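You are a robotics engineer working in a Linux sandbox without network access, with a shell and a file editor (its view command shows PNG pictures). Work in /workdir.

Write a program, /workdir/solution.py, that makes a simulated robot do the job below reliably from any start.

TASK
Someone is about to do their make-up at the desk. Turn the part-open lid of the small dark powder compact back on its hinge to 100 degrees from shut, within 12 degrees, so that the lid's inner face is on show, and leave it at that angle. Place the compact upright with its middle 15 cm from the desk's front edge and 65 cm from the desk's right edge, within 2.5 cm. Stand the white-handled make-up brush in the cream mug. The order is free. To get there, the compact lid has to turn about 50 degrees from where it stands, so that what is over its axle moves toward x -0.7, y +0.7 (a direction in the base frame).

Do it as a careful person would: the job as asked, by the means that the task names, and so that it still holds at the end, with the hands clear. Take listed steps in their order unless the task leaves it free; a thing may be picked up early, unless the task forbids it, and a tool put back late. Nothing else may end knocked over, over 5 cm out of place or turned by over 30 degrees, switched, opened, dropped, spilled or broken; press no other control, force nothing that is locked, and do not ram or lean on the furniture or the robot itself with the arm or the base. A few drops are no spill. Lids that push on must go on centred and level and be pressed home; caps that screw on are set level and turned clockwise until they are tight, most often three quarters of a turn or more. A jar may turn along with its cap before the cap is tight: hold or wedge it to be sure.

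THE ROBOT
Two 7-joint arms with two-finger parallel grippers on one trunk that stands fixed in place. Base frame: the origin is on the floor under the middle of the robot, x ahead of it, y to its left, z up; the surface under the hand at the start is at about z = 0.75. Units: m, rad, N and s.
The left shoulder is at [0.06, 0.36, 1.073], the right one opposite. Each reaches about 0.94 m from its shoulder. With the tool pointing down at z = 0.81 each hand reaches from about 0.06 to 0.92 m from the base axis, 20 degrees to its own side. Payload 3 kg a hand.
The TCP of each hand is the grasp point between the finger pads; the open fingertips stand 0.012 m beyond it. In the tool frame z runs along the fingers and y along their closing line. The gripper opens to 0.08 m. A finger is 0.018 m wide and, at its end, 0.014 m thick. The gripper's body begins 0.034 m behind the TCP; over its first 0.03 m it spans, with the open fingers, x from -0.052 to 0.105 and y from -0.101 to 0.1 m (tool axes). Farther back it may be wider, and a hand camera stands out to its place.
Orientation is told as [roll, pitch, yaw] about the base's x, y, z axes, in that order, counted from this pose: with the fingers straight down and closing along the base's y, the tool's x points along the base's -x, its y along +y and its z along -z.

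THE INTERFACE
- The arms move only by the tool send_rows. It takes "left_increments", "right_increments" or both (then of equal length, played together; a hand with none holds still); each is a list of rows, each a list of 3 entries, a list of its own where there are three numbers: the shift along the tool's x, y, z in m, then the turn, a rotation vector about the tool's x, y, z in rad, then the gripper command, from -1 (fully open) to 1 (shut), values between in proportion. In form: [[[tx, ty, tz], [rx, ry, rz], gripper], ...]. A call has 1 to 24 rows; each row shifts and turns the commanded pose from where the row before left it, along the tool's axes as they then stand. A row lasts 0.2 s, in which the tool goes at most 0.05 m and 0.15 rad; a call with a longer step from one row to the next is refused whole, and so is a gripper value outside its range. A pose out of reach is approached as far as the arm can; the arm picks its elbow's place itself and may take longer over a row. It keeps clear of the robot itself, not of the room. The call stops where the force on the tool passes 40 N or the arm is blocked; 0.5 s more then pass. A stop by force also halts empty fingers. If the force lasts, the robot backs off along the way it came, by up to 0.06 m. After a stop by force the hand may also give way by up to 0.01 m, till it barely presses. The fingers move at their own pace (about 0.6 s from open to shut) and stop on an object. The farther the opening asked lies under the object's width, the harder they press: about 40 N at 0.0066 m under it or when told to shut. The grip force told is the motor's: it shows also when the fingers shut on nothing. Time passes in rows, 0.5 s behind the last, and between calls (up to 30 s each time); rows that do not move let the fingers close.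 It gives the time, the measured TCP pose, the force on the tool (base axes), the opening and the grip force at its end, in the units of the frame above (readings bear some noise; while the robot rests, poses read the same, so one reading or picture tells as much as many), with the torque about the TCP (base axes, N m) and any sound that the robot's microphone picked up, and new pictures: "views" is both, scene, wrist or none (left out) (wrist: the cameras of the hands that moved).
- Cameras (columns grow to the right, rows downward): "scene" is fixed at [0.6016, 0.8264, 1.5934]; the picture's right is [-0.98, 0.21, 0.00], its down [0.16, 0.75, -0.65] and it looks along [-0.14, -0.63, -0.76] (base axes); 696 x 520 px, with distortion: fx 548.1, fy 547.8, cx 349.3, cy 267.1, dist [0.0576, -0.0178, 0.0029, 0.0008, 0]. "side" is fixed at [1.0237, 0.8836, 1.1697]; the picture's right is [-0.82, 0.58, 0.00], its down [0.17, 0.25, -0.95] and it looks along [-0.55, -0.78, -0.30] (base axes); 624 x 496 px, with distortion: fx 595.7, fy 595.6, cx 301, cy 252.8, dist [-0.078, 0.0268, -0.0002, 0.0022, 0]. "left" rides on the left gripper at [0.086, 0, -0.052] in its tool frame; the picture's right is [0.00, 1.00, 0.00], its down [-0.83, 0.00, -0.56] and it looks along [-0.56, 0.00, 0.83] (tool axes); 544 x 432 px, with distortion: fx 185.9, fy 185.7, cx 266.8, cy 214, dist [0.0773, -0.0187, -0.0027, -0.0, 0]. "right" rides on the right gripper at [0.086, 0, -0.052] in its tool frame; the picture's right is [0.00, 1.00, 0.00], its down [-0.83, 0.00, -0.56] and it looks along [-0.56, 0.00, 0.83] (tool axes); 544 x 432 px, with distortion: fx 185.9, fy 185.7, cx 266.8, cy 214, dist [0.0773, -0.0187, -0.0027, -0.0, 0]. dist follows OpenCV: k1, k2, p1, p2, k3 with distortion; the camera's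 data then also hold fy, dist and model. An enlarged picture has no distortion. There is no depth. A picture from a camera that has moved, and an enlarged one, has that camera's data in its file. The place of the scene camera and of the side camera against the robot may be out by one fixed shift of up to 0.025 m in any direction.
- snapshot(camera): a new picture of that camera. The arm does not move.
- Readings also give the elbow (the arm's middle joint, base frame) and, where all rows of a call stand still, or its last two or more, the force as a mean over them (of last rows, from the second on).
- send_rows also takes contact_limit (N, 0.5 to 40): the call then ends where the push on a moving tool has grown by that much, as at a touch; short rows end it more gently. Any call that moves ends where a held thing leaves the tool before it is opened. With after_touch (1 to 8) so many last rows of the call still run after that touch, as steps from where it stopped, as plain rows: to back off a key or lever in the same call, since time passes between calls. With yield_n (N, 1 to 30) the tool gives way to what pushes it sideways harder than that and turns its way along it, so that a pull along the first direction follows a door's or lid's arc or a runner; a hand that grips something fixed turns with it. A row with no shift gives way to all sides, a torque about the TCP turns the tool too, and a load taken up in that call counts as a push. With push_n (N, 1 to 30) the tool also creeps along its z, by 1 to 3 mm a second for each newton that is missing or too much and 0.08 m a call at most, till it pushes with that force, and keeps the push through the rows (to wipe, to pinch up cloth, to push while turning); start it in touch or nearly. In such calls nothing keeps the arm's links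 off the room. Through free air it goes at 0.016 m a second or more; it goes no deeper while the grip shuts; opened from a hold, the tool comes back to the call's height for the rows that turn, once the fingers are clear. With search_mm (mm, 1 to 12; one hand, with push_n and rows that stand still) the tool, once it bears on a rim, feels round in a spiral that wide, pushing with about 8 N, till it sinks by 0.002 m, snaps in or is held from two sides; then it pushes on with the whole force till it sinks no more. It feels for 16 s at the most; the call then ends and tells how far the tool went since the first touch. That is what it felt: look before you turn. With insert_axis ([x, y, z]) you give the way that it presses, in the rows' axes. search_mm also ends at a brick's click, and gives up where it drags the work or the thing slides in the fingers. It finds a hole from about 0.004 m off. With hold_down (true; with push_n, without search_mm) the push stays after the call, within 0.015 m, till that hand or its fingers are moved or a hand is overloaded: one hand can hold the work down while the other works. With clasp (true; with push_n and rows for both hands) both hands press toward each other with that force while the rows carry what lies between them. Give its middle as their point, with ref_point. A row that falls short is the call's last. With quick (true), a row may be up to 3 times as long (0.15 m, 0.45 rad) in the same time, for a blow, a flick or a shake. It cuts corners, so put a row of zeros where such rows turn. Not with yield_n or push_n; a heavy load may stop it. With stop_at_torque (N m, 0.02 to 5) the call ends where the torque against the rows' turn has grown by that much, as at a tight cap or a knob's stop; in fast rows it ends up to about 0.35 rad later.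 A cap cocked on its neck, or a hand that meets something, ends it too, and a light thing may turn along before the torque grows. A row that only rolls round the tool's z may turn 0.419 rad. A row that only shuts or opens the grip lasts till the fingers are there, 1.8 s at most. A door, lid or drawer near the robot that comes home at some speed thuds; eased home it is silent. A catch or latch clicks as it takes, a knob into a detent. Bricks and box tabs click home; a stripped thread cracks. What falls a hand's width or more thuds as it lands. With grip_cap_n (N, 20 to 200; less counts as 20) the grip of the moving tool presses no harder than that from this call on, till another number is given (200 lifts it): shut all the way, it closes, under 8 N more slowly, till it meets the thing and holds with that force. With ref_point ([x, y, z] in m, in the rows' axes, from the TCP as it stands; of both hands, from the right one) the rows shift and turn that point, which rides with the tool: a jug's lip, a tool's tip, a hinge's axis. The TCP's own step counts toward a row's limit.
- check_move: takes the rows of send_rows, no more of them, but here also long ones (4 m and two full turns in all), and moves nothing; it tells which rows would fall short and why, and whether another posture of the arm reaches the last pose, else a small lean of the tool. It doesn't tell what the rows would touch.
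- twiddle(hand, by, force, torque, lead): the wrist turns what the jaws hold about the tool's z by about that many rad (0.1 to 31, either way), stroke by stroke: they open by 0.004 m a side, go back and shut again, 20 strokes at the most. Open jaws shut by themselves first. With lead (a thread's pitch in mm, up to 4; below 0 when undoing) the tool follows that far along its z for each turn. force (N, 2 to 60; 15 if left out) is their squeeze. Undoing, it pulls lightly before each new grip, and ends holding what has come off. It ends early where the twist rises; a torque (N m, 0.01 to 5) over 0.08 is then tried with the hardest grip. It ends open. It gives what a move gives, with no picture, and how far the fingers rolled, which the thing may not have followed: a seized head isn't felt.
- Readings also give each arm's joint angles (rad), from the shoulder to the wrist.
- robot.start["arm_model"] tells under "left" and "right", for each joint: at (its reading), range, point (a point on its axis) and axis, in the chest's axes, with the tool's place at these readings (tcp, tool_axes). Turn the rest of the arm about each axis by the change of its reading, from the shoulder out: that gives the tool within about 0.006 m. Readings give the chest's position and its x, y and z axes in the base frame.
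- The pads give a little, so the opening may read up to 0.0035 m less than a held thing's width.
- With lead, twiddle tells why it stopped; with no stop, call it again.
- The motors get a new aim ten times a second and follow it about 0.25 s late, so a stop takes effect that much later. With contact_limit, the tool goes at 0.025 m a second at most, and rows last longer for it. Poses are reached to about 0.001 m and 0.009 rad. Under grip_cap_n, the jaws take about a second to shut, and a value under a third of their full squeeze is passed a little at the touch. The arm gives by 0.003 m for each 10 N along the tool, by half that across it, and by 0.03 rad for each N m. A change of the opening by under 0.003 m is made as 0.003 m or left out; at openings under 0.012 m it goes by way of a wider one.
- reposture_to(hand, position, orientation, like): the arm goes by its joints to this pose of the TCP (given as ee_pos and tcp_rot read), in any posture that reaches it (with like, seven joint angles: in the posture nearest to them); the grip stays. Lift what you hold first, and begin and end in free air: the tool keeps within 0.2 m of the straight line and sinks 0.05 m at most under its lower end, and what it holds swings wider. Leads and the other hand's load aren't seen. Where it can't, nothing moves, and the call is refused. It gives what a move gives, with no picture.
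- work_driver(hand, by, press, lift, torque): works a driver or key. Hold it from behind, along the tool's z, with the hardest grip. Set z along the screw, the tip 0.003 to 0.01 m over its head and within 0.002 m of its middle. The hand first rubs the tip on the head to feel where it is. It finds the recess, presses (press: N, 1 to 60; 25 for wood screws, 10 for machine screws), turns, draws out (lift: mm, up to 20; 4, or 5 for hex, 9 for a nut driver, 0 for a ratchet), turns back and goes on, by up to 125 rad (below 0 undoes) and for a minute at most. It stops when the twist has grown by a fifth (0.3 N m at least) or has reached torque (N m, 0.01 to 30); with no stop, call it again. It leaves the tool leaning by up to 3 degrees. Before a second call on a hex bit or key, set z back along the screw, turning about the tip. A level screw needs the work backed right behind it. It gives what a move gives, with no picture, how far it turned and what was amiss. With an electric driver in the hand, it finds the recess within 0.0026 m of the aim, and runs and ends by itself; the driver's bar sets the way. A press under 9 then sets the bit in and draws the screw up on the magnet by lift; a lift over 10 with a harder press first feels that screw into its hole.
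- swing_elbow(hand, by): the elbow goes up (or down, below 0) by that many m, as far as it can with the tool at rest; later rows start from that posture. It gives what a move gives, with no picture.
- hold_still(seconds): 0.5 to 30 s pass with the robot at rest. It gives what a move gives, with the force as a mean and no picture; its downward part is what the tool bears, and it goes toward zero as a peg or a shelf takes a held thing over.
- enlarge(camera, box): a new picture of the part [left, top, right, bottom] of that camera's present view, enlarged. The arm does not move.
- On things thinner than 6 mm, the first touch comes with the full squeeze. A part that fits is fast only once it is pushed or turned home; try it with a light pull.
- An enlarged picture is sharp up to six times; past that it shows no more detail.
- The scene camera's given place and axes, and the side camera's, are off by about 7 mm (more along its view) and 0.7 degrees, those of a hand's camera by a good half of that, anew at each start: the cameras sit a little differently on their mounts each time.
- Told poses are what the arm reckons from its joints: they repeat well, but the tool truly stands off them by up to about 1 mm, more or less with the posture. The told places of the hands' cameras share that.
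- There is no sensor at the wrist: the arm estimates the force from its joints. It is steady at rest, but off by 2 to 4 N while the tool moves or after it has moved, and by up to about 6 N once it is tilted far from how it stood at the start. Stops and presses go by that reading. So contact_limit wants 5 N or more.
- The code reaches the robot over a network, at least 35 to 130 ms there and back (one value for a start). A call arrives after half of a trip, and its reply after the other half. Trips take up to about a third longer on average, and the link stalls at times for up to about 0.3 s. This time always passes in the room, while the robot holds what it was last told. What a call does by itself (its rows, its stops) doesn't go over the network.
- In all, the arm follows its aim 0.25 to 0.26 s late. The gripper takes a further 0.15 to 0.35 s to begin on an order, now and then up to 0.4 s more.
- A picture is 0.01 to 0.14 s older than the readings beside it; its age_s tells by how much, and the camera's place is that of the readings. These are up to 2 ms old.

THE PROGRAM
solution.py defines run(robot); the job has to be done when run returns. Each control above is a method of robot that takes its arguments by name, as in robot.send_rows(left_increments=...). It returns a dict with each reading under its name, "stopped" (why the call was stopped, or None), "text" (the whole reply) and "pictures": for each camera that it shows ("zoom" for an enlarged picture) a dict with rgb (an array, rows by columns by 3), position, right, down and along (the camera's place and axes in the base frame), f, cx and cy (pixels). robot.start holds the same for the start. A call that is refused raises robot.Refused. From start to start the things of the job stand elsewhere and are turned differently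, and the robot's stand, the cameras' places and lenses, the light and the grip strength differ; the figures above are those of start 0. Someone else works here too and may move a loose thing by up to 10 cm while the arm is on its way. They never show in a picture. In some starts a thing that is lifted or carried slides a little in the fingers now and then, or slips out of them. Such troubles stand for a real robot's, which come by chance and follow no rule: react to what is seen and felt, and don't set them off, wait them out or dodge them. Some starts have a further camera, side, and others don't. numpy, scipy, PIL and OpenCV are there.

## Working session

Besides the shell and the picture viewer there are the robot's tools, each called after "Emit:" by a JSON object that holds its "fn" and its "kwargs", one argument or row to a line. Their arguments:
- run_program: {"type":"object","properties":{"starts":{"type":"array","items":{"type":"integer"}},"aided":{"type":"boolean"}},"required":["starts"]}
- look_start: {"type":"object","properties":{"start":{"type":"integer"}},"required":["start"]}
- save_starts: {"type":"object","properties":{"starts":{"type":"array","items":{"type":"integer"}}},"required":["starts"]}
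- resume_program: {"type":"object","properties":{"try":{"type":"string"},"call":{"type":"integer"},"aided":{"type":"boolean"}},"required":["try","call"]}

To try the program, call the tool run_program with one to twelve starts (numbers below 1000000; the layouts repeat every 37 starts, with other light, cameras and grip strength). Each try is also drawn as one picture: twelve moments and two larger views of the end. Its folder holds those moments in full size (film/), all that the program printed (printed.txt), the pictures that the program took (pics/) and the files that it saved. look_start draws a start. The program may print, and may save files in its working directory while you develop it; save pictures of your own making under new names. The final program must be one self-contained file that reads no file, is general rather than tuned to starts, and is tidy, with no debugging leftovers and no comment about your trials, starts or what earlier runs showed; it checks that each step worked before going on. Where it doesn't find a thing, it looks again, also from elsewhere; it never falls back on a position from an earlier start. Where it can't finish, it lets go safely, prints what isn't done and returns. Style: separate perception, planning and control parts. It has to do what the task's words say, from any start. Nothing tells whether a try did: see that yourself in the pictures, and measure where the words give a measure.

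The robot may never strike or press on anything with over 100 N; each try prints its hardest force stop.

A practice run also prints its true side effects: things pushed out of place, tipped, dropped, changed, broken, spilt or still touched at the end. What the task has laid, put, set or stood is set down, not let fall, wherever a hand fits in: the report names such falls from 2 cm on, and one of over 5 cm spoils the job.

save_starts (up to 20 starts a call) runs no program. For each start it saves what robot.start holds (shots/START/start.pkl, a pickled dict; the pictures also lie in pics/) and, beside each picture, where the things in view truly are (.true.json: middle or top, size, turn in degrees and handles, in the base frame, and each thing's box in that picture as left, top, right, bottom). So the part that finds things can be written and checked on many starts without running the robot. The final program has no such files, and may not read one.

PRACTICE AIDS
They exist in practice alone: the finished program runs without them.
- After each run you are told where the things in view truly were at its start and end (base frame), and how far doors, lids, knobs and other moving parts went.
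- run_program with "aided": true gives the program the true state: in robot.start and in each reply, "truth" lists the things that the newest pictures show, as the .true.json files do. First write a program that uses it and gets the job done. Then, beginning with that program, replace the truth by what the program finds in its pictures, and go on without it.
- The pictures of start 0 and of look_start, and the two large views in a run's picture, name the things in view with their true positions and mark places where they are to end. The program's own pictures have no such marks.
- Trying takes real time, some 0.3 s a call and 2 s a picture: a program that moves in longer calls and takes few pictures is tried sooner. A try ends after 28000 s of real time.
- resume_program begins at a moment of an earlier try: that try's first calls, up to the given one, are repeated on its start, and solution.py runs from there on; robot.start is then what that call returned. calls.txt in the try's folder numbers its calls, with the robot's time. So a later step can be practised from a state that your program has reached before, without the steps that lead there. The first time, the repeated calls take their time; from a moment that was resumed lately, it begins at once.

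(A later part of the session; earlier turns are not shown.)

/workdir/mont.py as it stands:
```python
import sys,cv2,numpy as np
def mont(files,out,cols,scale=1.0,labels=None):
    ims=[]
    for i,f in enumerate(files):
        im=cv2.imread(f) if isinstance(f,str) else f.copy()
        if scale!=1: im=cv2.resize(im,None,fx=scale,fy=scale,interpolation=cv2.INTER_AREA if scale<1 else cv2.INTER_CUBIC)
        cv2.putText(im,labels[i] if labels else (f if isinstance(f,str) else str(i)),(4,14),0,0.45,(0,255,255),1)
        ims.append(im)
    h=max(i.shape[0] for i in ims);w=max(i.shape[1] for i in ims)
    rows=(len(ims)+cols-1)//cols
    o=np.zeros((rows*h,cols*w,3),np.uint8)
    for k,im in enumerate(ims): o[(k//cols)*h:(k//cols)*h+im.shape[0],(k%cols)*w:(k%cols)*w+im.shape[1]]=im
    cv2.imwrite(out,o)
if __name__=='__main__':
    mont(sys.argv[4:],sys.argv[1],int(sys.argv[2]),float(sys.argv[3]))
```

View /workdir/v/a.png

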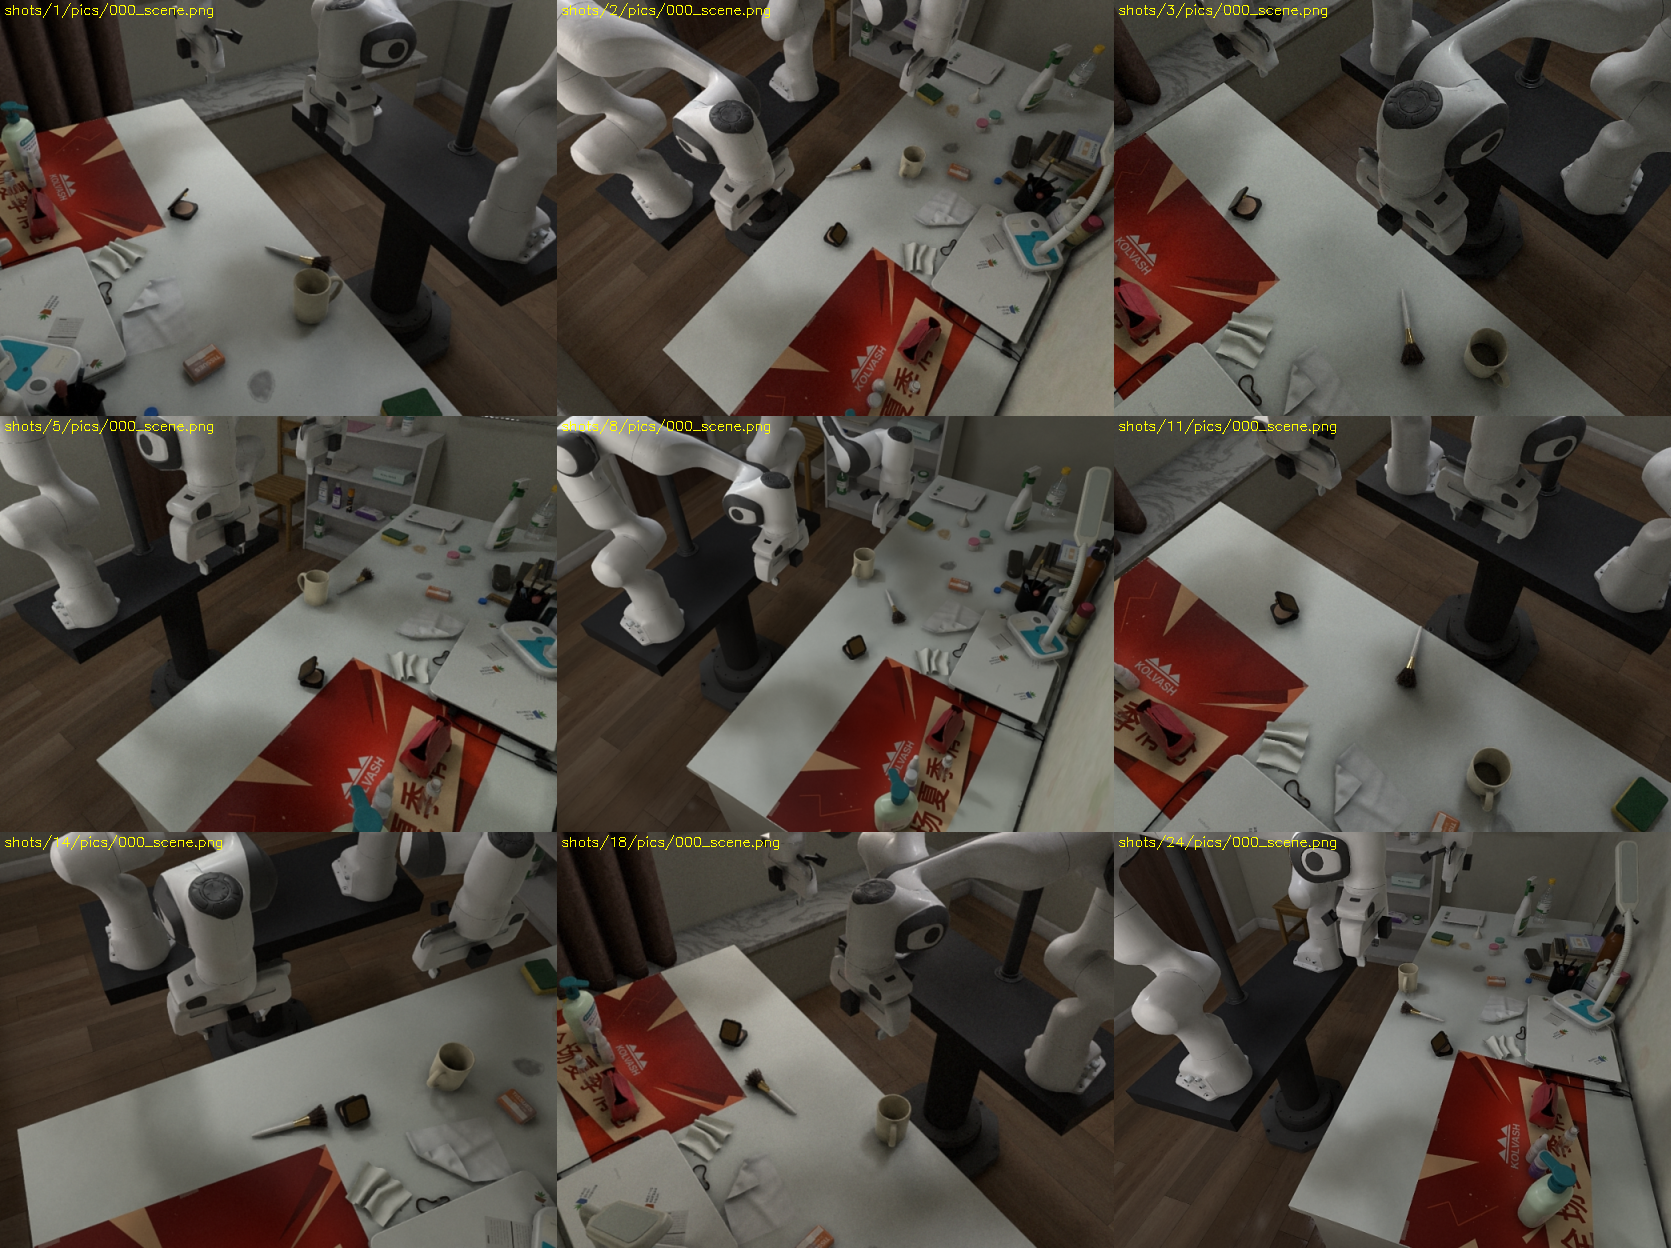

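View /workdir/v/b.png

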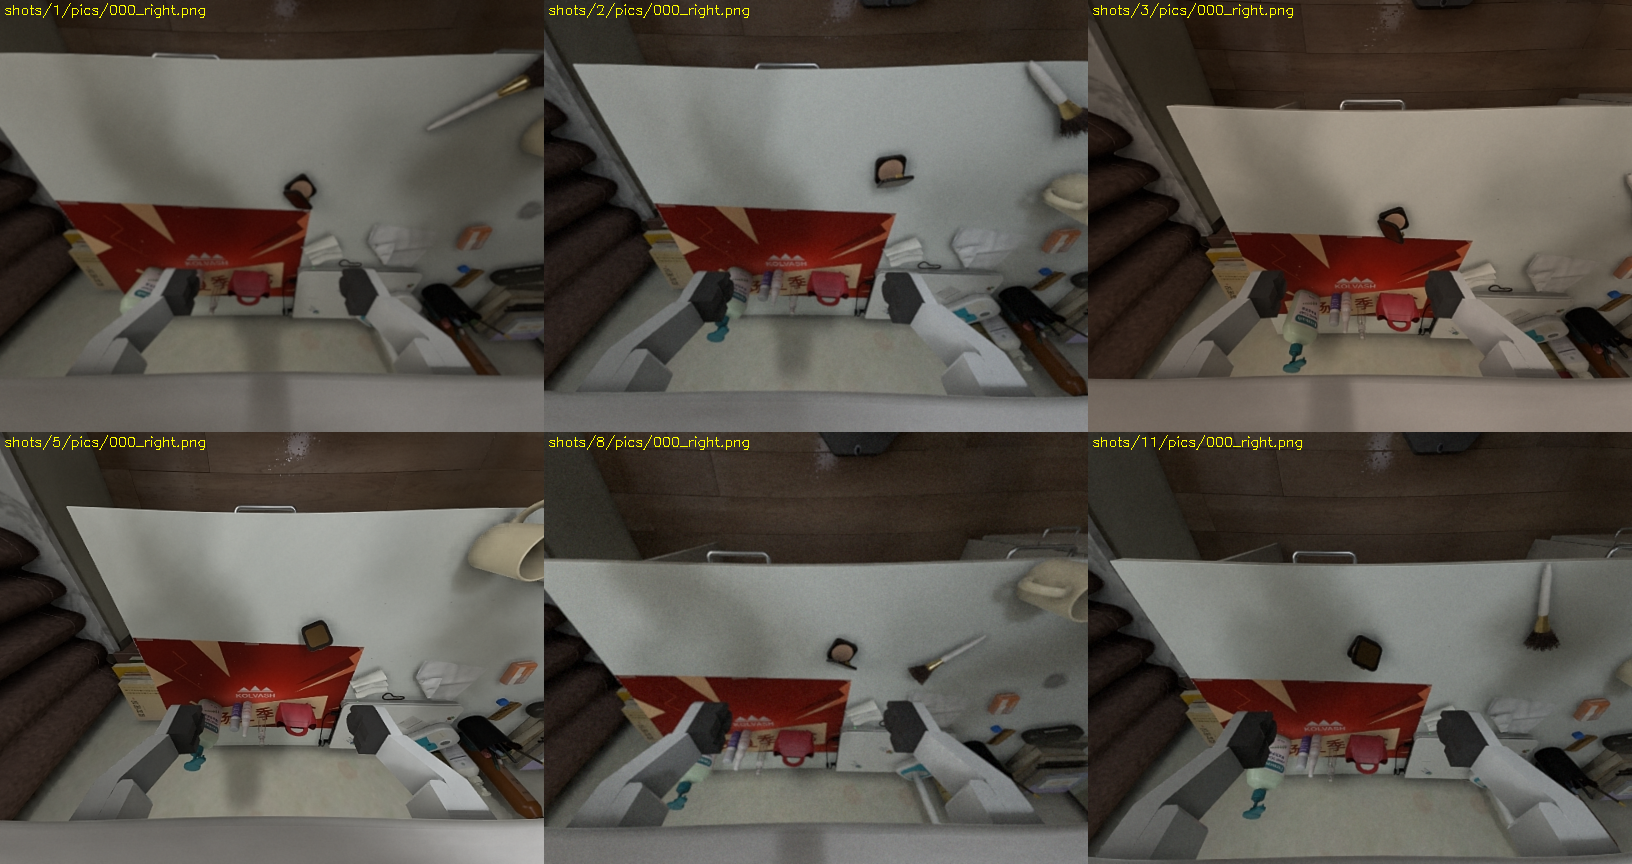

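```bash
cd /workdir; cat > kit.py <<'E'
import numpy as np, cv2, json, pickle
from scipy.spatial.transform import Rotation as Rot
R0=np.diag([-1.,1,-1])
def rot_of(rpy): return Rot.from_euler('xyz',rpy).as_matrix()@R0
def rpy_of(R): return Rot.from_matrix(R@R0).as_euler('xyz')
def unit(v): v=np.array(v,float); return v/np.linalg.norm(v)
def frame(z,x):
    z=unit(z); x=np.array(x,float); x=unit(x-z*(x@z)); return np.column_stack([x,np.cross(z,x),z])
def project(p,P):
    P=np.atleast_2d(P)-np.array(p['position']); Z=P@np.array(p['along']); x=P@np.array(p['right'])/Z; y=P@np.array(p['down'])/Z
    d=p.get('dist')
    if d is not None:
        r=x*x+y*y; k=1+d[0]*r+d[1]*r*r
        x,y=x*k+2*d[2]*x*y+d[3]*(r+2*x*x), y*k+d[2]*(r+2*y*y)+2*d[3]*x*y
    return np.column_stack([p['f']*x+p['cx'],p.get('fy',p['f'])*y+p['cy']])
class B:
    def __init__(s,robot):
        s.r=robot; s.last=robot.start; s.g={h:1-2*min(robot.start[h+'_finger_gap'],0.08)/0.08 for h in('left','right')}; s.n=0
        s.pics=dict(robot.start.get('pictures',{})); s.truth={t['name']:t for t in robot.start.get('truth',[])}
    def take(s,o):
        if 'left_ee_pos' in o: s.last=o
        s.pics.update(o.get('pictures') or {})
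        for t in o.get('truth',[]) or []: s.truth[t['name']]=t
        return o
    def pose(s,h): return np.array(s.last[h+'_ee_pos']),rot_of(s.last[h+'_tcp_rot'])
    def rows(s,h,way,step=0.04,turn=0.12):
        p,R=s.pose(h); out=[]
        for q,Q,g in way:
            q=np.array(q); rv=Rot.from_matrix(R.T@Q).as_rotvec()
            n=max(1,int(np.ceil(max(np.linalg.norm(q-p)/step,np.linalg.norm(rv)/turn))))
            d=(q-p)/n
            for i in range(n):
                out.append([(R.T@d).tolist(),(rv/n).tolist(),float(g)]); R=R@Rot.from_rotvec(rv/n).as_matrix()
            p=q
        return out
    def path(s,h,way,step=0.04,turn=0.12,**k):
        rows=s.rows(h,way,step,turn); s.g[h]=way[-1][2]
        for i in range(0,len(rows),24):
            o=s.take(s.r.send_rows(**{h+'_increments':rows[i:i+24]},**k))
            if o['stopped']: print('STOP',o['stopped']); break
        p,R=s.pose(h); print(h,'err',np.round(p-way[-1][0],4),np.round(Rot.from_matrix(way[-1][1].T@R).as_rotvec(),3),'F',o[h+'_force'],'gap',o[h+'_finger_gap'],o[h+'_gripper_force'])
        return o
    def go(s,h,q,Q=None,g=None,**k):
        return s.path(h,[(q,s.pose(h)[1] if Q is None else Q,s.g[h] if g is None else g)],**k)
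    def grip(s,h,g,**k):
        s.g[h]=g; o=s.take(s.r.send_rows(**{h+'_increments':[[[0,0,0],[0,0,0],g]]},**k)); print(h,'gap',o[h+'_finger_gap'],o[h+'_gripper_force'],'F',o[h+'_force']); return o
    def snap(s,c): return s.take(s.r.snapshot(camera=c))['pictures'][c]
    def zoom(s,c,P,rad,fresh=True):
        p=s.snap(c) if fresh else s.pics[c]
        u=project(p,P)[0]; r=rad*p['f']/((np.array(P)-p['position'])@p['along']); H,W=p['rgb'].shape[:2]
        box=[int(max(0,u[0]-r)),int(max(0,u[1]-r)),int(min(W,u[0]+r)),int(min(H,u[1]+r))]
        o=s.take(s.r.enlarge(camera=c,box=box)); z=o['pictures']['zoom']; print('zoom',c,box,z['rgb'].shape,{k:v for k,v in z.items() if k!='rgb'}); return z
E
cat > mk.sh <<'E'
#!/bin/bash
cat kit.py $1 > solution.py
E
chmod +x mk.sh
cat > e1.py <<'E'
def run(robot):
    b=B(robot); T=b.truth
    print(robot.start['truth'])
    c=np.array(T['powder compact']['centre']); ax=np.array(T['compact lid']['axis']); 
    b.zoom('side',b.pose('left')[0]+[0,0,0.05],0.15)
    b.zoom('scene',b.pose('left')[0]+[0,0,0.05],0.15)
    b.zoom('side',c,0.07); b.zoom('scene',c,0.07)
    b.zoom('side',T['makeup brush']['centre'],0.11); b.zoom('scene',T['makeup brush']['centre'],0.11)
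    b.zoom('scene',T['mug']['centre'],0.09)
    f=unit(np.cross([0,0,1],ax))*-1
    f=unit((c-np.array(T['compact lid']['pivot']))*[1,1,0])
    b.go('left',[0.5,0.35,1.08])
    for yaw in (0,0.75,-0.82,2.3):
        R=rot_of([0,0,yaw])
        o=b.go('right',c*[1,1,0]+[0,0,0.87]-R[:,0]*0.0,R)
        b.zoom('right',c+[0,0,0.02],0.07)
    print(o['text'])
    b.zoom('side',b.pose('right')[0]+[0,0,0.05],0.15)
    R=rot_of([0,0,0.75]); b.go('right',b.pose('right')[0],R)
    b.zoom('side',b.pose('right')[0]+[0,0,0.05],0.15)
    R=rot_of([0,0,-0.82]); b.go('right',b.pose('right')[0],R)
    b.zoom('side',b.pose('right')[0]+[0,0,0.05],0.15)
E
./mk.sh e1.py
```

```text
(no output)
```

Emit:
{"fn": "run_program", "kwargs": {
  "starts": [0],
  "aided": true
}}

```text
start 0: the program ran to its end; ended at 28 s after 36 calls; force stops 0; side effects: none; picture: runs/003_start0/film.png
truly, at the start (base frame, m): compact lid middle [0.598, -0.146, 0.791], turned to 49.9 degrees (shut 0.0, open 115.0); powder compact middle [0.607, -0.156, 0.757], turned 43.0 degrees; desk front top [0.57, -0.02, 0.75], turned -90.0 degrees; makeup brush middle [0.494, 0.159, 0.766], turned -41.0 degrees; mug middle [0.597, 0.467, 0.797], turned 115.0 degrees; bedside cabinet middle [1.098, -0.818, 0.25], turned -90.0 degrees
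truly, at the end (base frame, m): compact lid middle [0.598, -0.146, 0.791], turned to 49.9 degrees (shut 0.0, open 115.0); powder compact middle [0.607, -0.156, 0.757], turned 43.0 degrees; desk front top [0.57, -0.02, 0.75], turned -90.0 degrees; makeup brush middle [0.494, 0.159, 0.766], turned -41.0 degrees; mug middle [0.597, 0.467, 0.797], turned 115.0 degrees; right desk drawer middle [0.64, -0.303, 0.649], slid to 0.0 (shut 0.0, open 0.35); crumpled tissue middle [0.872, 0.019, 0.757], its own corners [[0.805, 0.032, 0.76], [0.858, -0.046, 0.758], [0.938, -0.001, 0.756], [0.903, 0.086, 0.755]], 74% lying open; leather pouch middle [1.003, -0.202, 0.789]; pointed cap middle [0.976, -0.365, 0.841], turned -90.0 degrees; saline bottle middle [0.976, -0.365, 0.787], turned -90.0 degrees; USB plug middle [1.016, -0.054, 0.758], turned 82.0 degrees; hair tie middle [0.935, 0.115, 0.752]; hair tie crimp middle [0.933, 0.13, 0.752], turned 135.0 degrees; round cap middle [0.983, -0.4, 0.829], turned -82.0 degrees
truly, parts that move: compact lid turns from 0 (shut) to 115 (open) degrees: 49.9 at the start, 49.9 to 49.9 on the way, 49.9 at the end; right desk drawer slides from 0 (shut) to 350 (open) mm: 0 at the start, 0 to 0 on the way, 0 at the end
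    0.    0.006] F [-0.2, 1.0, -1.6] gap 0.0799 0.1
zoom right [190, 125, 343, 279] (435, 544, 3) {'position': array([ 0.5481, -0.0924,  0.923 ]), 'right': array([ 0.7341,  0.6791, -0.0013]), 'down': array([ 0.5622, -0.6066,  0.5621]), 'along': array([ 0.381 , -0.4133, -0.8271]), 'f': 532.2, 'cx': 272.8, 'cy': 250.0, 'age_s': 0.023}
right err [ 0.0004 -0.0004  0.    ] [-0.002  0.004  0.   ] F [0.8, -0.3, -1.1] gap 0.0799 0.1
zoom right [189, 126, 343, 280] (435, 544, 3) {'position': array([ 0.6646, -0.2205,  0.9224]), 'right': array([-0.7478, -0.664 ,  0.0023]), 'down': array([-0.5487,  0.62  ,  0.5609]), 'along': array([-0.3739,  0.4182, -0.8279]), 'f': 532.2, 'cx': 274.1, 'cy': 247.3, 'age_s': 0.042}
clock: 19.9
left_ee_pos: [0.5004, 0.3488, 1.0797]
left_tcp_rot: [-0.002, -0.002, 0.0]
left_force: [-1.8, -0.6, 0.3]
left_moment: [0.17, -0.22, 0.17]
left_finger_gap: 0.0799
left_gripper_force: 0.0
left_joint angles: [0.145, -0.332, -0.112, 2.402, -0.04, 1.07, 0.059]
left_elbow: [0.0361, 0.373, 1.398]
right_ee_pos: [0.6074, -0.1564, 0.87]
right_tcp_rot: [0.002, 0.004, 2.3]
right_force: [0.8, -0.3, -1.1]
right_moment: [-0.02, -0.08, 0.02]
right_finger_gap: 0.0799
right_gripper_force: 0.1
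right_joint angles: [-0.147, 0.454, 0.51, 2.086, -0.349, 0.686, -1.707]
right_elbow: [0.2671, -0.3498, 1.326]
right joints allow a turn about the tool's z of: [4.712, -2.269]
chest position: [-0.0001, 0.0, 1.0732]
chest axes: [[1.0, 0.0, 0.0], [0.0, 1.0, 0.0], [0.0, 0.0, 1.0]]
zoom side [83, 125, 243, 285] (497, 624, 3) {'position': array([1.0237, 0.8836, 1.1697]), 'right': array([-0.8171,  0.5765,  0.    ]), 'down': array([ 0.1733,  0.2456, -0.9538]), 'along': array([-0.5498, -0.7793, -0.3005]), 'f': 1821.9, 'cx': 739.7, 'cy': 396.7, 'age_s': 0.063}
right err [0.     0.0001 0.0001] [-0.007  0.002  0.003] F [2.2, 2.2, 1.8] gap 0.0799 0.0
zoom side [83, 125, 243, 285] (497, 624, 3) {'position': array([1.0237, 0.8836, 1.1697]), 'right': array([-0.8171,  0.5765,  0.    ]), 'down': array([ 0.1733,  0.2456, -0.9538]), 'along': array([-0.5498, -0.7793, -0.3005]), 'f': 1821.9, 'cx': 739.7, 'cy': 396.7, 'age_s': 0.094}
right err [ 0.0001 -0.0001  0.0004] [ 0.002 -0.    -0.001] F [1.5, 0.8, -0.7] gap 0.0799 0.0
zoom side [82, 124, 243, 285] (497, 624, 3) {'position': array([1.0237, 0.8836, 1.1697]), 'right': array([-0.8171,  0.5765,  0.    ]), 'down': array([ 0.1733,  0.2456, -0.9538]), 'along': array([-0.5498, -0.7793, -0.3005]), 'f': 1810.5, 'cx': 738.5, 'cy': 397.3, 'age_s': 0.127}
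```

```bash
cd /workdir; ls runs/003_start0 runs/003_start0/pics; cat runs/003_start0/calls.txt | head -20; cat runs/003_start0/printed.txt | cut -c1-200 | grep -v zoom | head -30; python3 mont.py v/a.png 4 0.75 runs/003_start0/pics/*zoom*.png
```

```text
runs/003_start0:
calls.txt
film
film.png
pics
printed.txt
solution.py

runs/003_start0/pics:
000_left.json
000_left.png
000_right.json
000_right.png
000_scene.json
000_scene.png
000_side.json
000_side.png
001_side.json
001_side.png
002_zoom.json
002_zoom.png
003_scene.json
003_scene.png
004_zoom.json
004_zoom.png
005_side.json
005_side.png
006_zoom.json
006_zoom.png
007_scene.json
007_scene.png
008_zoom.json
008_zoom.png
009_side.json
009_side.png
010_zoom.json
010_zoom.png
011_scene.json
011_scene.png
012_zoom.json
012_zoom.png
013_scene.json
013_scene.png
014_zoom.json
014_zoom.png
017_right.json
017_right.png
018_zoom.json
018_zoom.png
021_right.json
021_right.png
022_zoom.json
022_zoom.png
024_right.json
024_right.png
025_zoom.json
025_zoom.png
029_right.json
029_right.png
030_zoom.json
030_zoom.png
031_side.json
031_side.png
032_zoom.json
032_zoom.png
035_side.json
035_side.png
036_zoom.json
036_zoom.png
038_side.json
038_side.png
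039_zoom.json
039_zoom.png
1 0.1 s snapshot
2 0.3 s enlarge
3 0.4 s snapshot
4 0.6 s enlarge
5 0.8 s snapshot
6 0.9 s enlarge
7 1.1 s snapshot
8 1.2 s enlarge
9 1.4 s snapshot
10 1.6 s enlarge
11 1.7 s snapshot
12 1.9 s enlarge
13 2.0 s snapshot
14 2.2 s enlarge
15 4.6 s send_rows
16 6.6 s send_rows
17 6.8 s snapshot
18 6.9 s enlarge
19 9.0 s send_rows
20 9.1 s snapshot
[{'name': 'compact lid', 'centre': [0.598, -0.146, 0.791], 'handles': [[0.611, -0.161, 0.814]], 'moves': 'turns', 'axis': [-0.73, -0.68, 0.0], 'pivot': [0.586, -0.133, 0.764], 'now': 49.9, 'shut_open'
left err [ 0.0005 -0.0012 -0.0002] [0. 0. 0.] F [-2.8, -0.5, 0.1] gap 0.0799 0.0
right err [ 0.0002 -0.0001 -0.0005] [0.002 0.002 0.002] F [-0.3, 1.2, -0.6] gap 0.0799 0.0
right err [ 0.0001 -0.0002  0.0005] [-0.    -0.005 -0.008] F [0.3, 0.9, -1.3] gap 0.0799 0.1
right err [-0.0001  0.0002  0.0006] [0.    0.    0.006] F [-0.2, 1.0, -1.6] gap 0.0799 0.1
right err [ 0.0004 -0.0004  0.    ] [-0.002  0.004  0.   ] F [0.8, -0.3, -1.1] gap 0.0799 0.1
clock: 19.9
left_ee_pos: [0.5004, 0.3488, 1.0797]
left_tcp_rot: [-0.002, -0.002, 0.0]
left_force: [-1.8, -0.6, 0.3]
left_moment: [0.17, -0.22, 0.17]
left_finger_gap: 0.0799
left_gripper_force: 0.0
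left_joint angles: [0.145, -0.332, -0.112, 2.402, -0.04, 1.07, 0.059]
left_elbow: [0.0361, 0.373, 1.398]
right_ee_pos: [0.6074, -0.1564, 0.87]
right_tcp_rot: [0.002, 0.004, 2.3]
right_force: [0.8, -0.3, -1.1]
right_moment: [-0.02, -0.08, 0.02]
right_finger_gap: 0.0799
right_gripper_force: 0.1
right_joint angles: [-0.147, 0.454, 0.51, 2.086, -0.349, 0.686, -1.707]
right_elbow: [0.2671, -0.3498, 1.326]
right joints allow a turn about the tool's z of: [4.712, -2.269]
chest position: [-0.0001, 0.0, 1.0732]
chest axes: [[1.0, 0.0, 0.0], [0.0, 1.0, 0.0], [0.0, 0.0, 1.0]]
right err [0.     0.0001 0.0001] [-0.007  0.002  0.003] F [2.2, 2.2, 1.8] gap 0.0799 0.0
right err [ 0.0001 -0.0001  0.0004] [ 0.002 -0.    -0.001] F [1.5, 0.8, -0.7] gap 0.0799 0.0
```

View /workdir/v/a.png

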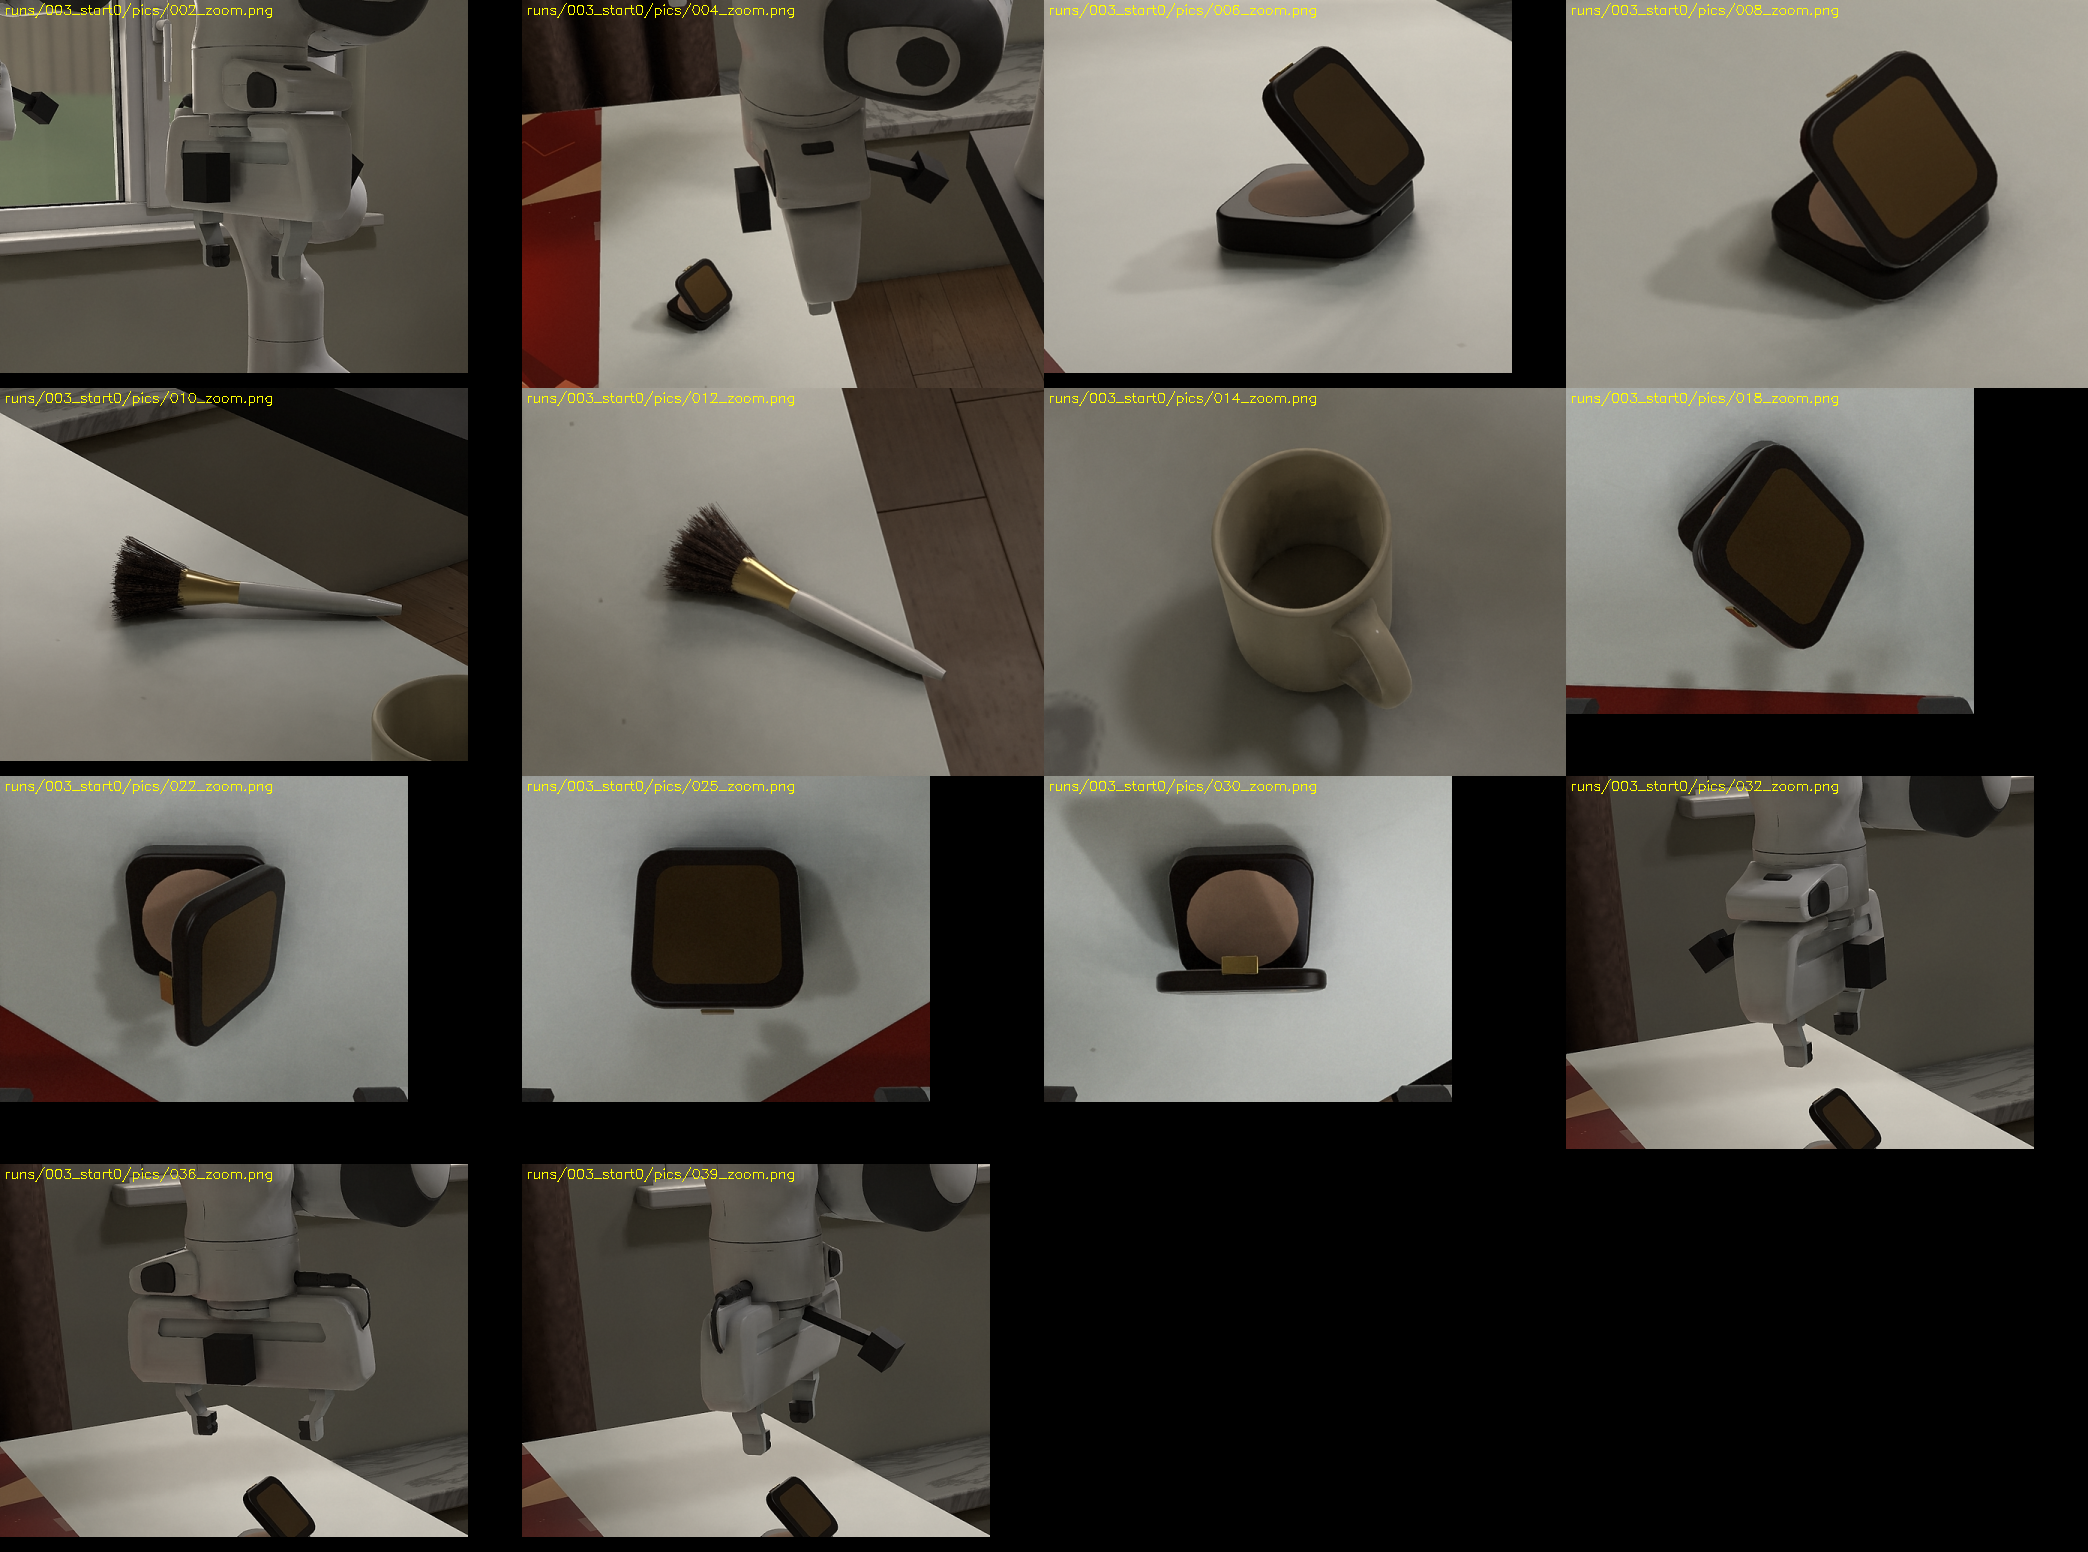

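```bash
cd /workdir; cat > e2.py <<'E'
def show(b,tag):
    b.snap('side'); T=b.truth; print(tag,T['compact lid']['now'],T['powder compact'])
def run(robot):
    b=B(robot); T=b.truth
    c=np.array(T['powder compact']['centre']); yaw=np.radians(T['powder compact']['yaw'])
    f=np.array([np.sin(yaw),-np.cos(yaw),0]); up=np.array([0,0,1.])
    piv=c*[1,1,0]-f*0.031+[0,0,0.764]; print(piv)
    b.go('left',[0.5,0.35,1.08])
    def pose(a,r=0.046,off=np.radians(25)):
        d=f*np.cos(a)+up*np.sin(a); n=-f*np.sin(a)+up*np.cos(a)
        z=-(f*np.cos(a+off)+up*np.sin(a+off))
        return piv+d*r+n*0.004, frame(z,-f)
    a=np.radians(50); p,R=pose(a)
    b.go('right',p-R[:,2]*0.08,R); b.go('right',p,R,step=0.02)
    b.grip('right',1,grip_cap_n=20); show(b,'gripped'); b.zoom('side',c,0.08,fresh=False)
    for a in (60,75,100):
        p,R=pose(np.radians(a)); b.go('right',p,R,turn=0.05); show(b,a)
    b.zoom('side',c,0.08,fresh=False)
    b.grip('right',-1); show(b,'released')
    b.go('right',p+[0,0,0.08]); show(b,'end')
E
./mk.sh e2.py
```

```text
(no output)
```

Emit:
{"fn": "run_program", "kwargs": {
  "starts": [0],
  "aided": true
}}

```text
start 0: the program ran to its end; ended at 17 s after 17 calls; force stops 0; side effects: none; picture: runs/004_start0/film.png
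truly, at the start (base frame, m): compact lid middle [0.598, -0.146, 0.791], turned to 49.9 degrees (shut 0.0, open 115.0); powder compact middle [0.607, -0.156, 0.757], turned 43.0 degrees; desk front top [0.57, -0.02, 0.75], turned -90.0 degrees; makeup brush middle [0.494, 0.159, 0.766], turned -41.0 degrees; mug middle [0.597, 0.467, 0.797], turned 115.0 degrees; bedside cabinet middle [1.098, -0.818, 0.25], turned -90.0 degrees
truly, at the end (base frame, m): compact lid middle [0.58, -0.127, 0.795], turned to 99.7 degrees (shut 0.0, open 115.0); powder compact middle [0.607, -0.156, 0.757], turned 43.0 degrees; desk front top [0.57, -0.02, 0.75], turned -90.0 degrees; makeup brush middle [0.494, 0.159, 0.766], turned -41.0 degrees; mug middle [0.597, 0.467, 0.797], turned 115.0 degrees; right desk drawer middle [0.64, -0.303, 0.649], slid to 0.0 (shut 0.0, open 0.35); crumpled tissue middle [0.872, 0.019, 0.757], its own corners [[0.805, 0.032, 0.76], [0.858, -0.046, 0.758], [0.938, -0.001, 0.756], [0.903, 0.086, 0.755]], 74% lying open; leather pouch middle [1.003, -0.202, 0.789]
truly, parts that move: compact lid turns from 0 (shut) to 115 (open) degrees: 49.9 at the start, 49.7 to 99.7 on the way, 99.7 at the end; right desk drawer slides from 0 (shut) to 350 (open) mm: 0 at the start, 0 to 0 on the way, 0 at the end
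[ 0.58585805 -0.13332804  0.764     ]
left err [-0.0006  0.0003 -0.0001] [ 0.004 -0.    -0.   ] F [-1.9, -1.6, -0.9] gap 0.0799 0.0
right err [-0.0002  0.0003 -0.0008] [ 0.002 -0.001 -0.   ] F [0.9, 0.5, -1.6] gap 0.0799 0.0
right err [0.0003 0.0004 0.0007] [ 0.    -0.001 -0.   ] F [-0.4, -0.2, 0.7] gap 0.0799 0.0
right gap 0.0617 19.1 F [-0.3, -0.4, 0.8]
gripped 49.7 {'name': 'powder compact', 'centre': [0.607, -0.156, 0.757], 'size': [0.062, 0.062, 0.014], 'yaw': 43.0, 'tilt': 0, 'foot_top_z': [0.75, 0.764]}
zoom side [128, 245, 210, 327] (497, 624, 3) {'position': array([1.0237, 0.8836, 1.1697]), 'right': array([-0.8171,  0.5765,  0.    ]), 'down': array([ 0.1733,  0.2456, -0.9538]), 'along': array([-0.5498, -0.7793, -0.3005]), 'f': 3576.0, 'cx': 1110.2, 'cy': 47.1, 'age_s': 0.112}
right err [-0.0002 -0.0001  0.0003] [-0.007  0.005  0.001] F [-0.2, 0.7, -1.3] gap 0.0617 19.4
60 59.3 {'name': 'powder compact', 'centre': [0.607, -0.156, 0.757], 'size': [0.062, 0.062, 0.014], 'yaw': 43.0, 'tilt': 0, 'foot_top_z': [0.75, 0.764]}
right err [ 0.0002 -0.0006  0.0005] [ 0.003 -0.003 -0.002] F [1.7, 1.6, -0.7] gap 0.0617 19.8
75 74.9 {'name': 'powder compact', 'centre': [0.607, -0.157, 0.757], 'size': [0.062, 0.062, 0.014], 'yaw': 43.0, 'tilt': 0, 'foot_top_z': [0.75, 0.764]}
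right err [-0.0001  0.0004  0.0004] [ 0.003 -0.     0.001] F [2.9, 2.7, 1.6] gap 0.0617 19.9
100 99.6 {'name': 'powder compact', 'centre': [0.607, -0.156, 0.757], 'size': [0.062, 0.062, 0.014], 'yaw': 43.0, 'tilt': 0, 'foot_top_z': [0.75, 0.764]}
zoom side [128, 245, 210, 327] (497, 624, 3) {'position': array([1.0237, 0.8836, 1.1697]), 'right': array([-0.8171,  0.5765,  0.    ]), 'down': array([ 0.1733,  0.2456, -0.9538]), 'along': array([-0.5498, -0.7793, -0.3005]), 'f': 3576.0, 'cx': 1110.2, 'cy': 47.1, 'age_s': 0.069}
right gap 0.0797 0.1 F [1.8, 2.9, -0.6]
released 99.7 {'name': 'powder compact', 'centre': [0.607, -0.156, 0.757], 'size': [0.062, 0.062, 0.014], 'yaw': 43.0, 'tilt': 0, 'foot_top_z': [0.75, 0.764]}
right err [-0.     -0.0006  0.0006] [-0.003  0.002 -0.002] F [1.8, 2.6, -0.9] gap 0.0797 0.1
end 99.7 {'name': 'powder compact', 'centre': [0.607, -0.156, 0.757], 'size': [0.062, 0.062, 0.014], 'yaw': 43.0, 'tilt': 0, 'foot_top_z': [0.75, 0.764]}
```

```bash
cd /workdir; cat > e3.py <<'E'
def run(robot):
    b=B(robot); T=b.truth
    log=[]
    def z(c,P,r,tag):
        p=b.zoom(c,P,r); log.append((tag,p,{h:b.pose(h) for h in('left','right')},{h:b.last[h+'_finger_gap'] for h in('left','right')},b.pics[c]))
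    br=np.array(T['makeup brush']['centre']); mug=np.array(T['mug']['centre'])
    # brush
    for yaw,h in ((0.855,0.86),(-2.29,0.86),(-0.716,0.88)):
        R=rot_of([0,0,yaw]); b.go('left',br*[1,1,0]+[0,0,0.95],R); b.go('left',br*[1,1,0]+[0,0,h],R); z('left',br,0.1,'brush')
    b.go('left',br*[1,1,0]+[0,0,0.97],rot_of([0,0,0]))
    for yaw,dx in ((0,0),(0,0.086),(-2.0,0),(1.2,0)):
        R=rot_of([0,0,yaw]); b.go('left',mug*[1,1,0]+[dx,0,0.95],R); z('left',mug+[0,0,0.03],0.08,'mug')
    b.go('left',[0.55,0.3,1.0],rot_of([0,0,0]))
    # fingers
    b.go('right',[0.56,-0.42,0.95],rot_of([0,0,0])); b.go('right',[0.56,-0.42,0.79])
    for g in (-1,0,1):
        b.grip('right',g); z('right',b.pose('right')[0],0.07 if g<0 else 0.045,'fing')
    b.grip('right',-1)
    # gripper seen by other hand
    b.go('right',[0.56,-0.2,0.95]); 
    ang=np.arctan2(0.56,0.83)
    R=frame([0,-np.cos(ang),-np.sin(ang)],[0,0,-1]); 
    b.go('right',[0.56,-0.2,1.0]); b.go('left',[0.56,0.1,1.1],R)
    cam=b.snap('left')['position']; print(cam)
    for yaw in (0,np.pi/2,-np.pi/2):
        b.go('right',[0.56,-0.2,cam[2]-0.04],rot_of([0,0,yaw])); z('left',b.pose('right')[0]+[0,0,0.04],0.12,'hand'); z('left',b.pose('right')[0]+[0,0,0.15],0.22,'hand')
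    pickle.dump(log,open('log.pkl','wb'))
E
./mk.sh e3.py
```

```text
(no output)
```

Emit:
{"fn": "run_program", "kwargs": {
  "starts": [0],
  "aided": true
}}

```text
start 0: the program ran to its end; ended at 72 s after 62 calls; force stops 0; side effects: none; picture: runs/005_start0/film.png
truly, at the start (base frame, m): compact lid middle [0.598, -0.146, 0.791], turned to 49.9 degrees (shut 0.0, open 115.0); powder compact middle [0.607, -0.156, 0.757], turned 43.0 degrees; desk front top [0.57, -0.02, 0.75], turned -90.0 degrees; makeup brush middle [0.494, 0.159, 0.766], turned -41.0 degrees; mug middle [0.597, 0.467, 0.797], turned 115.0 degrees; bedside cabinet middle [1.098, -0.818, 0.25], turned -90.0 degrees
truly, at the end (base frame, m): compact lid middle [0.598, -0.146, 0.791], turned to 49.9 degrees (shut 0.0, open 115.0); powder compact middle [0.607, -0.156, 0.757], turned 43.0 degrees; desk front top [0.57, -0.02, 0.75], turned -90.0 degrees; makeup brush middle [0.494, 0.159, 0.766], turned -41.0 degrees; mug middle [0.597, 0.467, 0.797], turned 115.0 degrees
truly, parts that move: compact lid turns from 0 (shut) to 115 (open) degrees: 49.9 at the start, 49.9 to 49.9 on the way, 49.9 at the end; left desk drawer slides from 0 (shut) to 350 (open) mm: 0 at the start, 0 to 0 on the way, 0 at the end; right desk drawer slides from 0 (shut) to 350 (open) mm: 0 at the start, 0 to 0 on the way, 0 at the end
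-0.419 ,  0.8422]), 'right': array([ 1.5e-03,  1.0e+00, -5.0e-04]), 'down': array([ 0.8276, -0.001 ,  0.5612]), 'along': array([ 0.5612, -0.0013, -0.8276]), 'f': 460.4, 'cx': 272.6, 'cy': 14.9, 'age_s': 0.043}
right gap 0.0799 0.1 F [0.8, 1.1, -0.1]
right err [-0.0003 -0.0004  0.0007] [0.002 0.    0.002] F [0.9, 0.2, 0.2] gap 0.0799 0.1
right err [-0.0003 -0.0004 -0.0005] [-0.002 -0.    -0.002] F [0.4, 1.6, -1.3] gap 0.0799 0.1
left err [-0.0003 -0.0006 -0.0011] [-0.001  0.003  0.   ] F [-2.1, 0.7, -0.2] gap 0.0799 0.1
[0.5593 0.1913 1.0552]
right err [ 0.0002  0.0002 -0.0001] [0. 0. 0.] F [0.9, 2.1, -0.6] gap 0.0799 0.0
zoom left [210, 156, 324, 270] (435, 544, 3) {'position': array([0.5594, 0.1912, 1.0552]), 'right': array([ 1.0e+00, -2.0e-04, -2.5e-03]), 'down': array([0.0025, 0.0039, 1.    ]), 'along': array([-2.0e-04, -1.0e+00,  3.9e-03]), 'f': 714.2, 'cx': 271.1, 'cy': 220.9, 'age_s': 0.038}
zoom left [162, 161, 371, 370] (435, 544, 3) {'position': array([0.5594, 0.1912, 1.0552]), 'right': array([ 1.0e+00, -2.0e-04, -2.5e-03]), 'down': array([0.0025, 0.0038, 1.    ]), 'along': array([-2.0e-04, -1.0e+00,  3.8e-03]), 'f': 397.9, 'cx': 272.5, 'cy': 112.5, 'age_s': 0.029}
right err [0.0005 0.0005 0.0001] [-0.004  0.003 -0.   ] F [1.0, 0.3, -1.3] gap 0.0799 0.0
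zoom left [210, 156, 324, 270] (435, 544, 3) {'position': array([0.5594, 0.1912, 1.0552]), 'right': array([ 1.0e+00, -2.0e-04, -2.5e-03]), 'down': array([0.0025, 0.0038, 1.    ]), 'along': array([-2.0e-04, -1.0e+00,  3.8e-03]), 'f': 714.2, 'cx': 271.1, 'cy': 220.9, 'age_s': 0.018}
zoom left [162, 161, 371, 370] (435, 544, 3) {'position': array([0.5594, 0.1912, 1.0552]), 'right': array([ 1.0e+00, -2.0e-04, -2.5e-03]), 'down': array([0.0025, 0.0038, 1.    ]), 'along': array([-2.0e-04, -1.0e+00,  3.8e-03]), 'f': 397.9, 'cx': 272.5, 'cy': 112.5, 'age_s': 0.04}
right err [0.0004 0.0005 0.0015] [-0.002  0.003  0.001] F [1.1, 1.8, -0.7] gap 0.0799 0.0
zoom left [210, 156, 324, 270] (435, 544, 3) {'position': array([0.5599, 0.1912, 1.0556]), 'right': array([ 1.e+00, -5.e-04,  0.e+00]), 'down': array([-0.    ,  0.0036,  1.    ]), 'along': array([-5.0e-04, -1.0e+00,  3.6e-03]), 'f': 714.2, 'cx': 271.1, 'cy': 220.9, 'age_s': 0.037}
zoom left [162, 161, 371, 370] (435, 544, 3) {'position': array([0.5599, 0.1912, 1.0556]), 'right': array([ 1.e+00, -4.e-04,  0.e+00]), 'down': array([-0.    ,  0.0037,  1.    ]), 'along': array([-4.0e-04, -1.0e+00,  3.7e-03]), 'f': 397.9, 'cx': 272.5, 'cy': 112.5, 'age_s': 0.025}
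```

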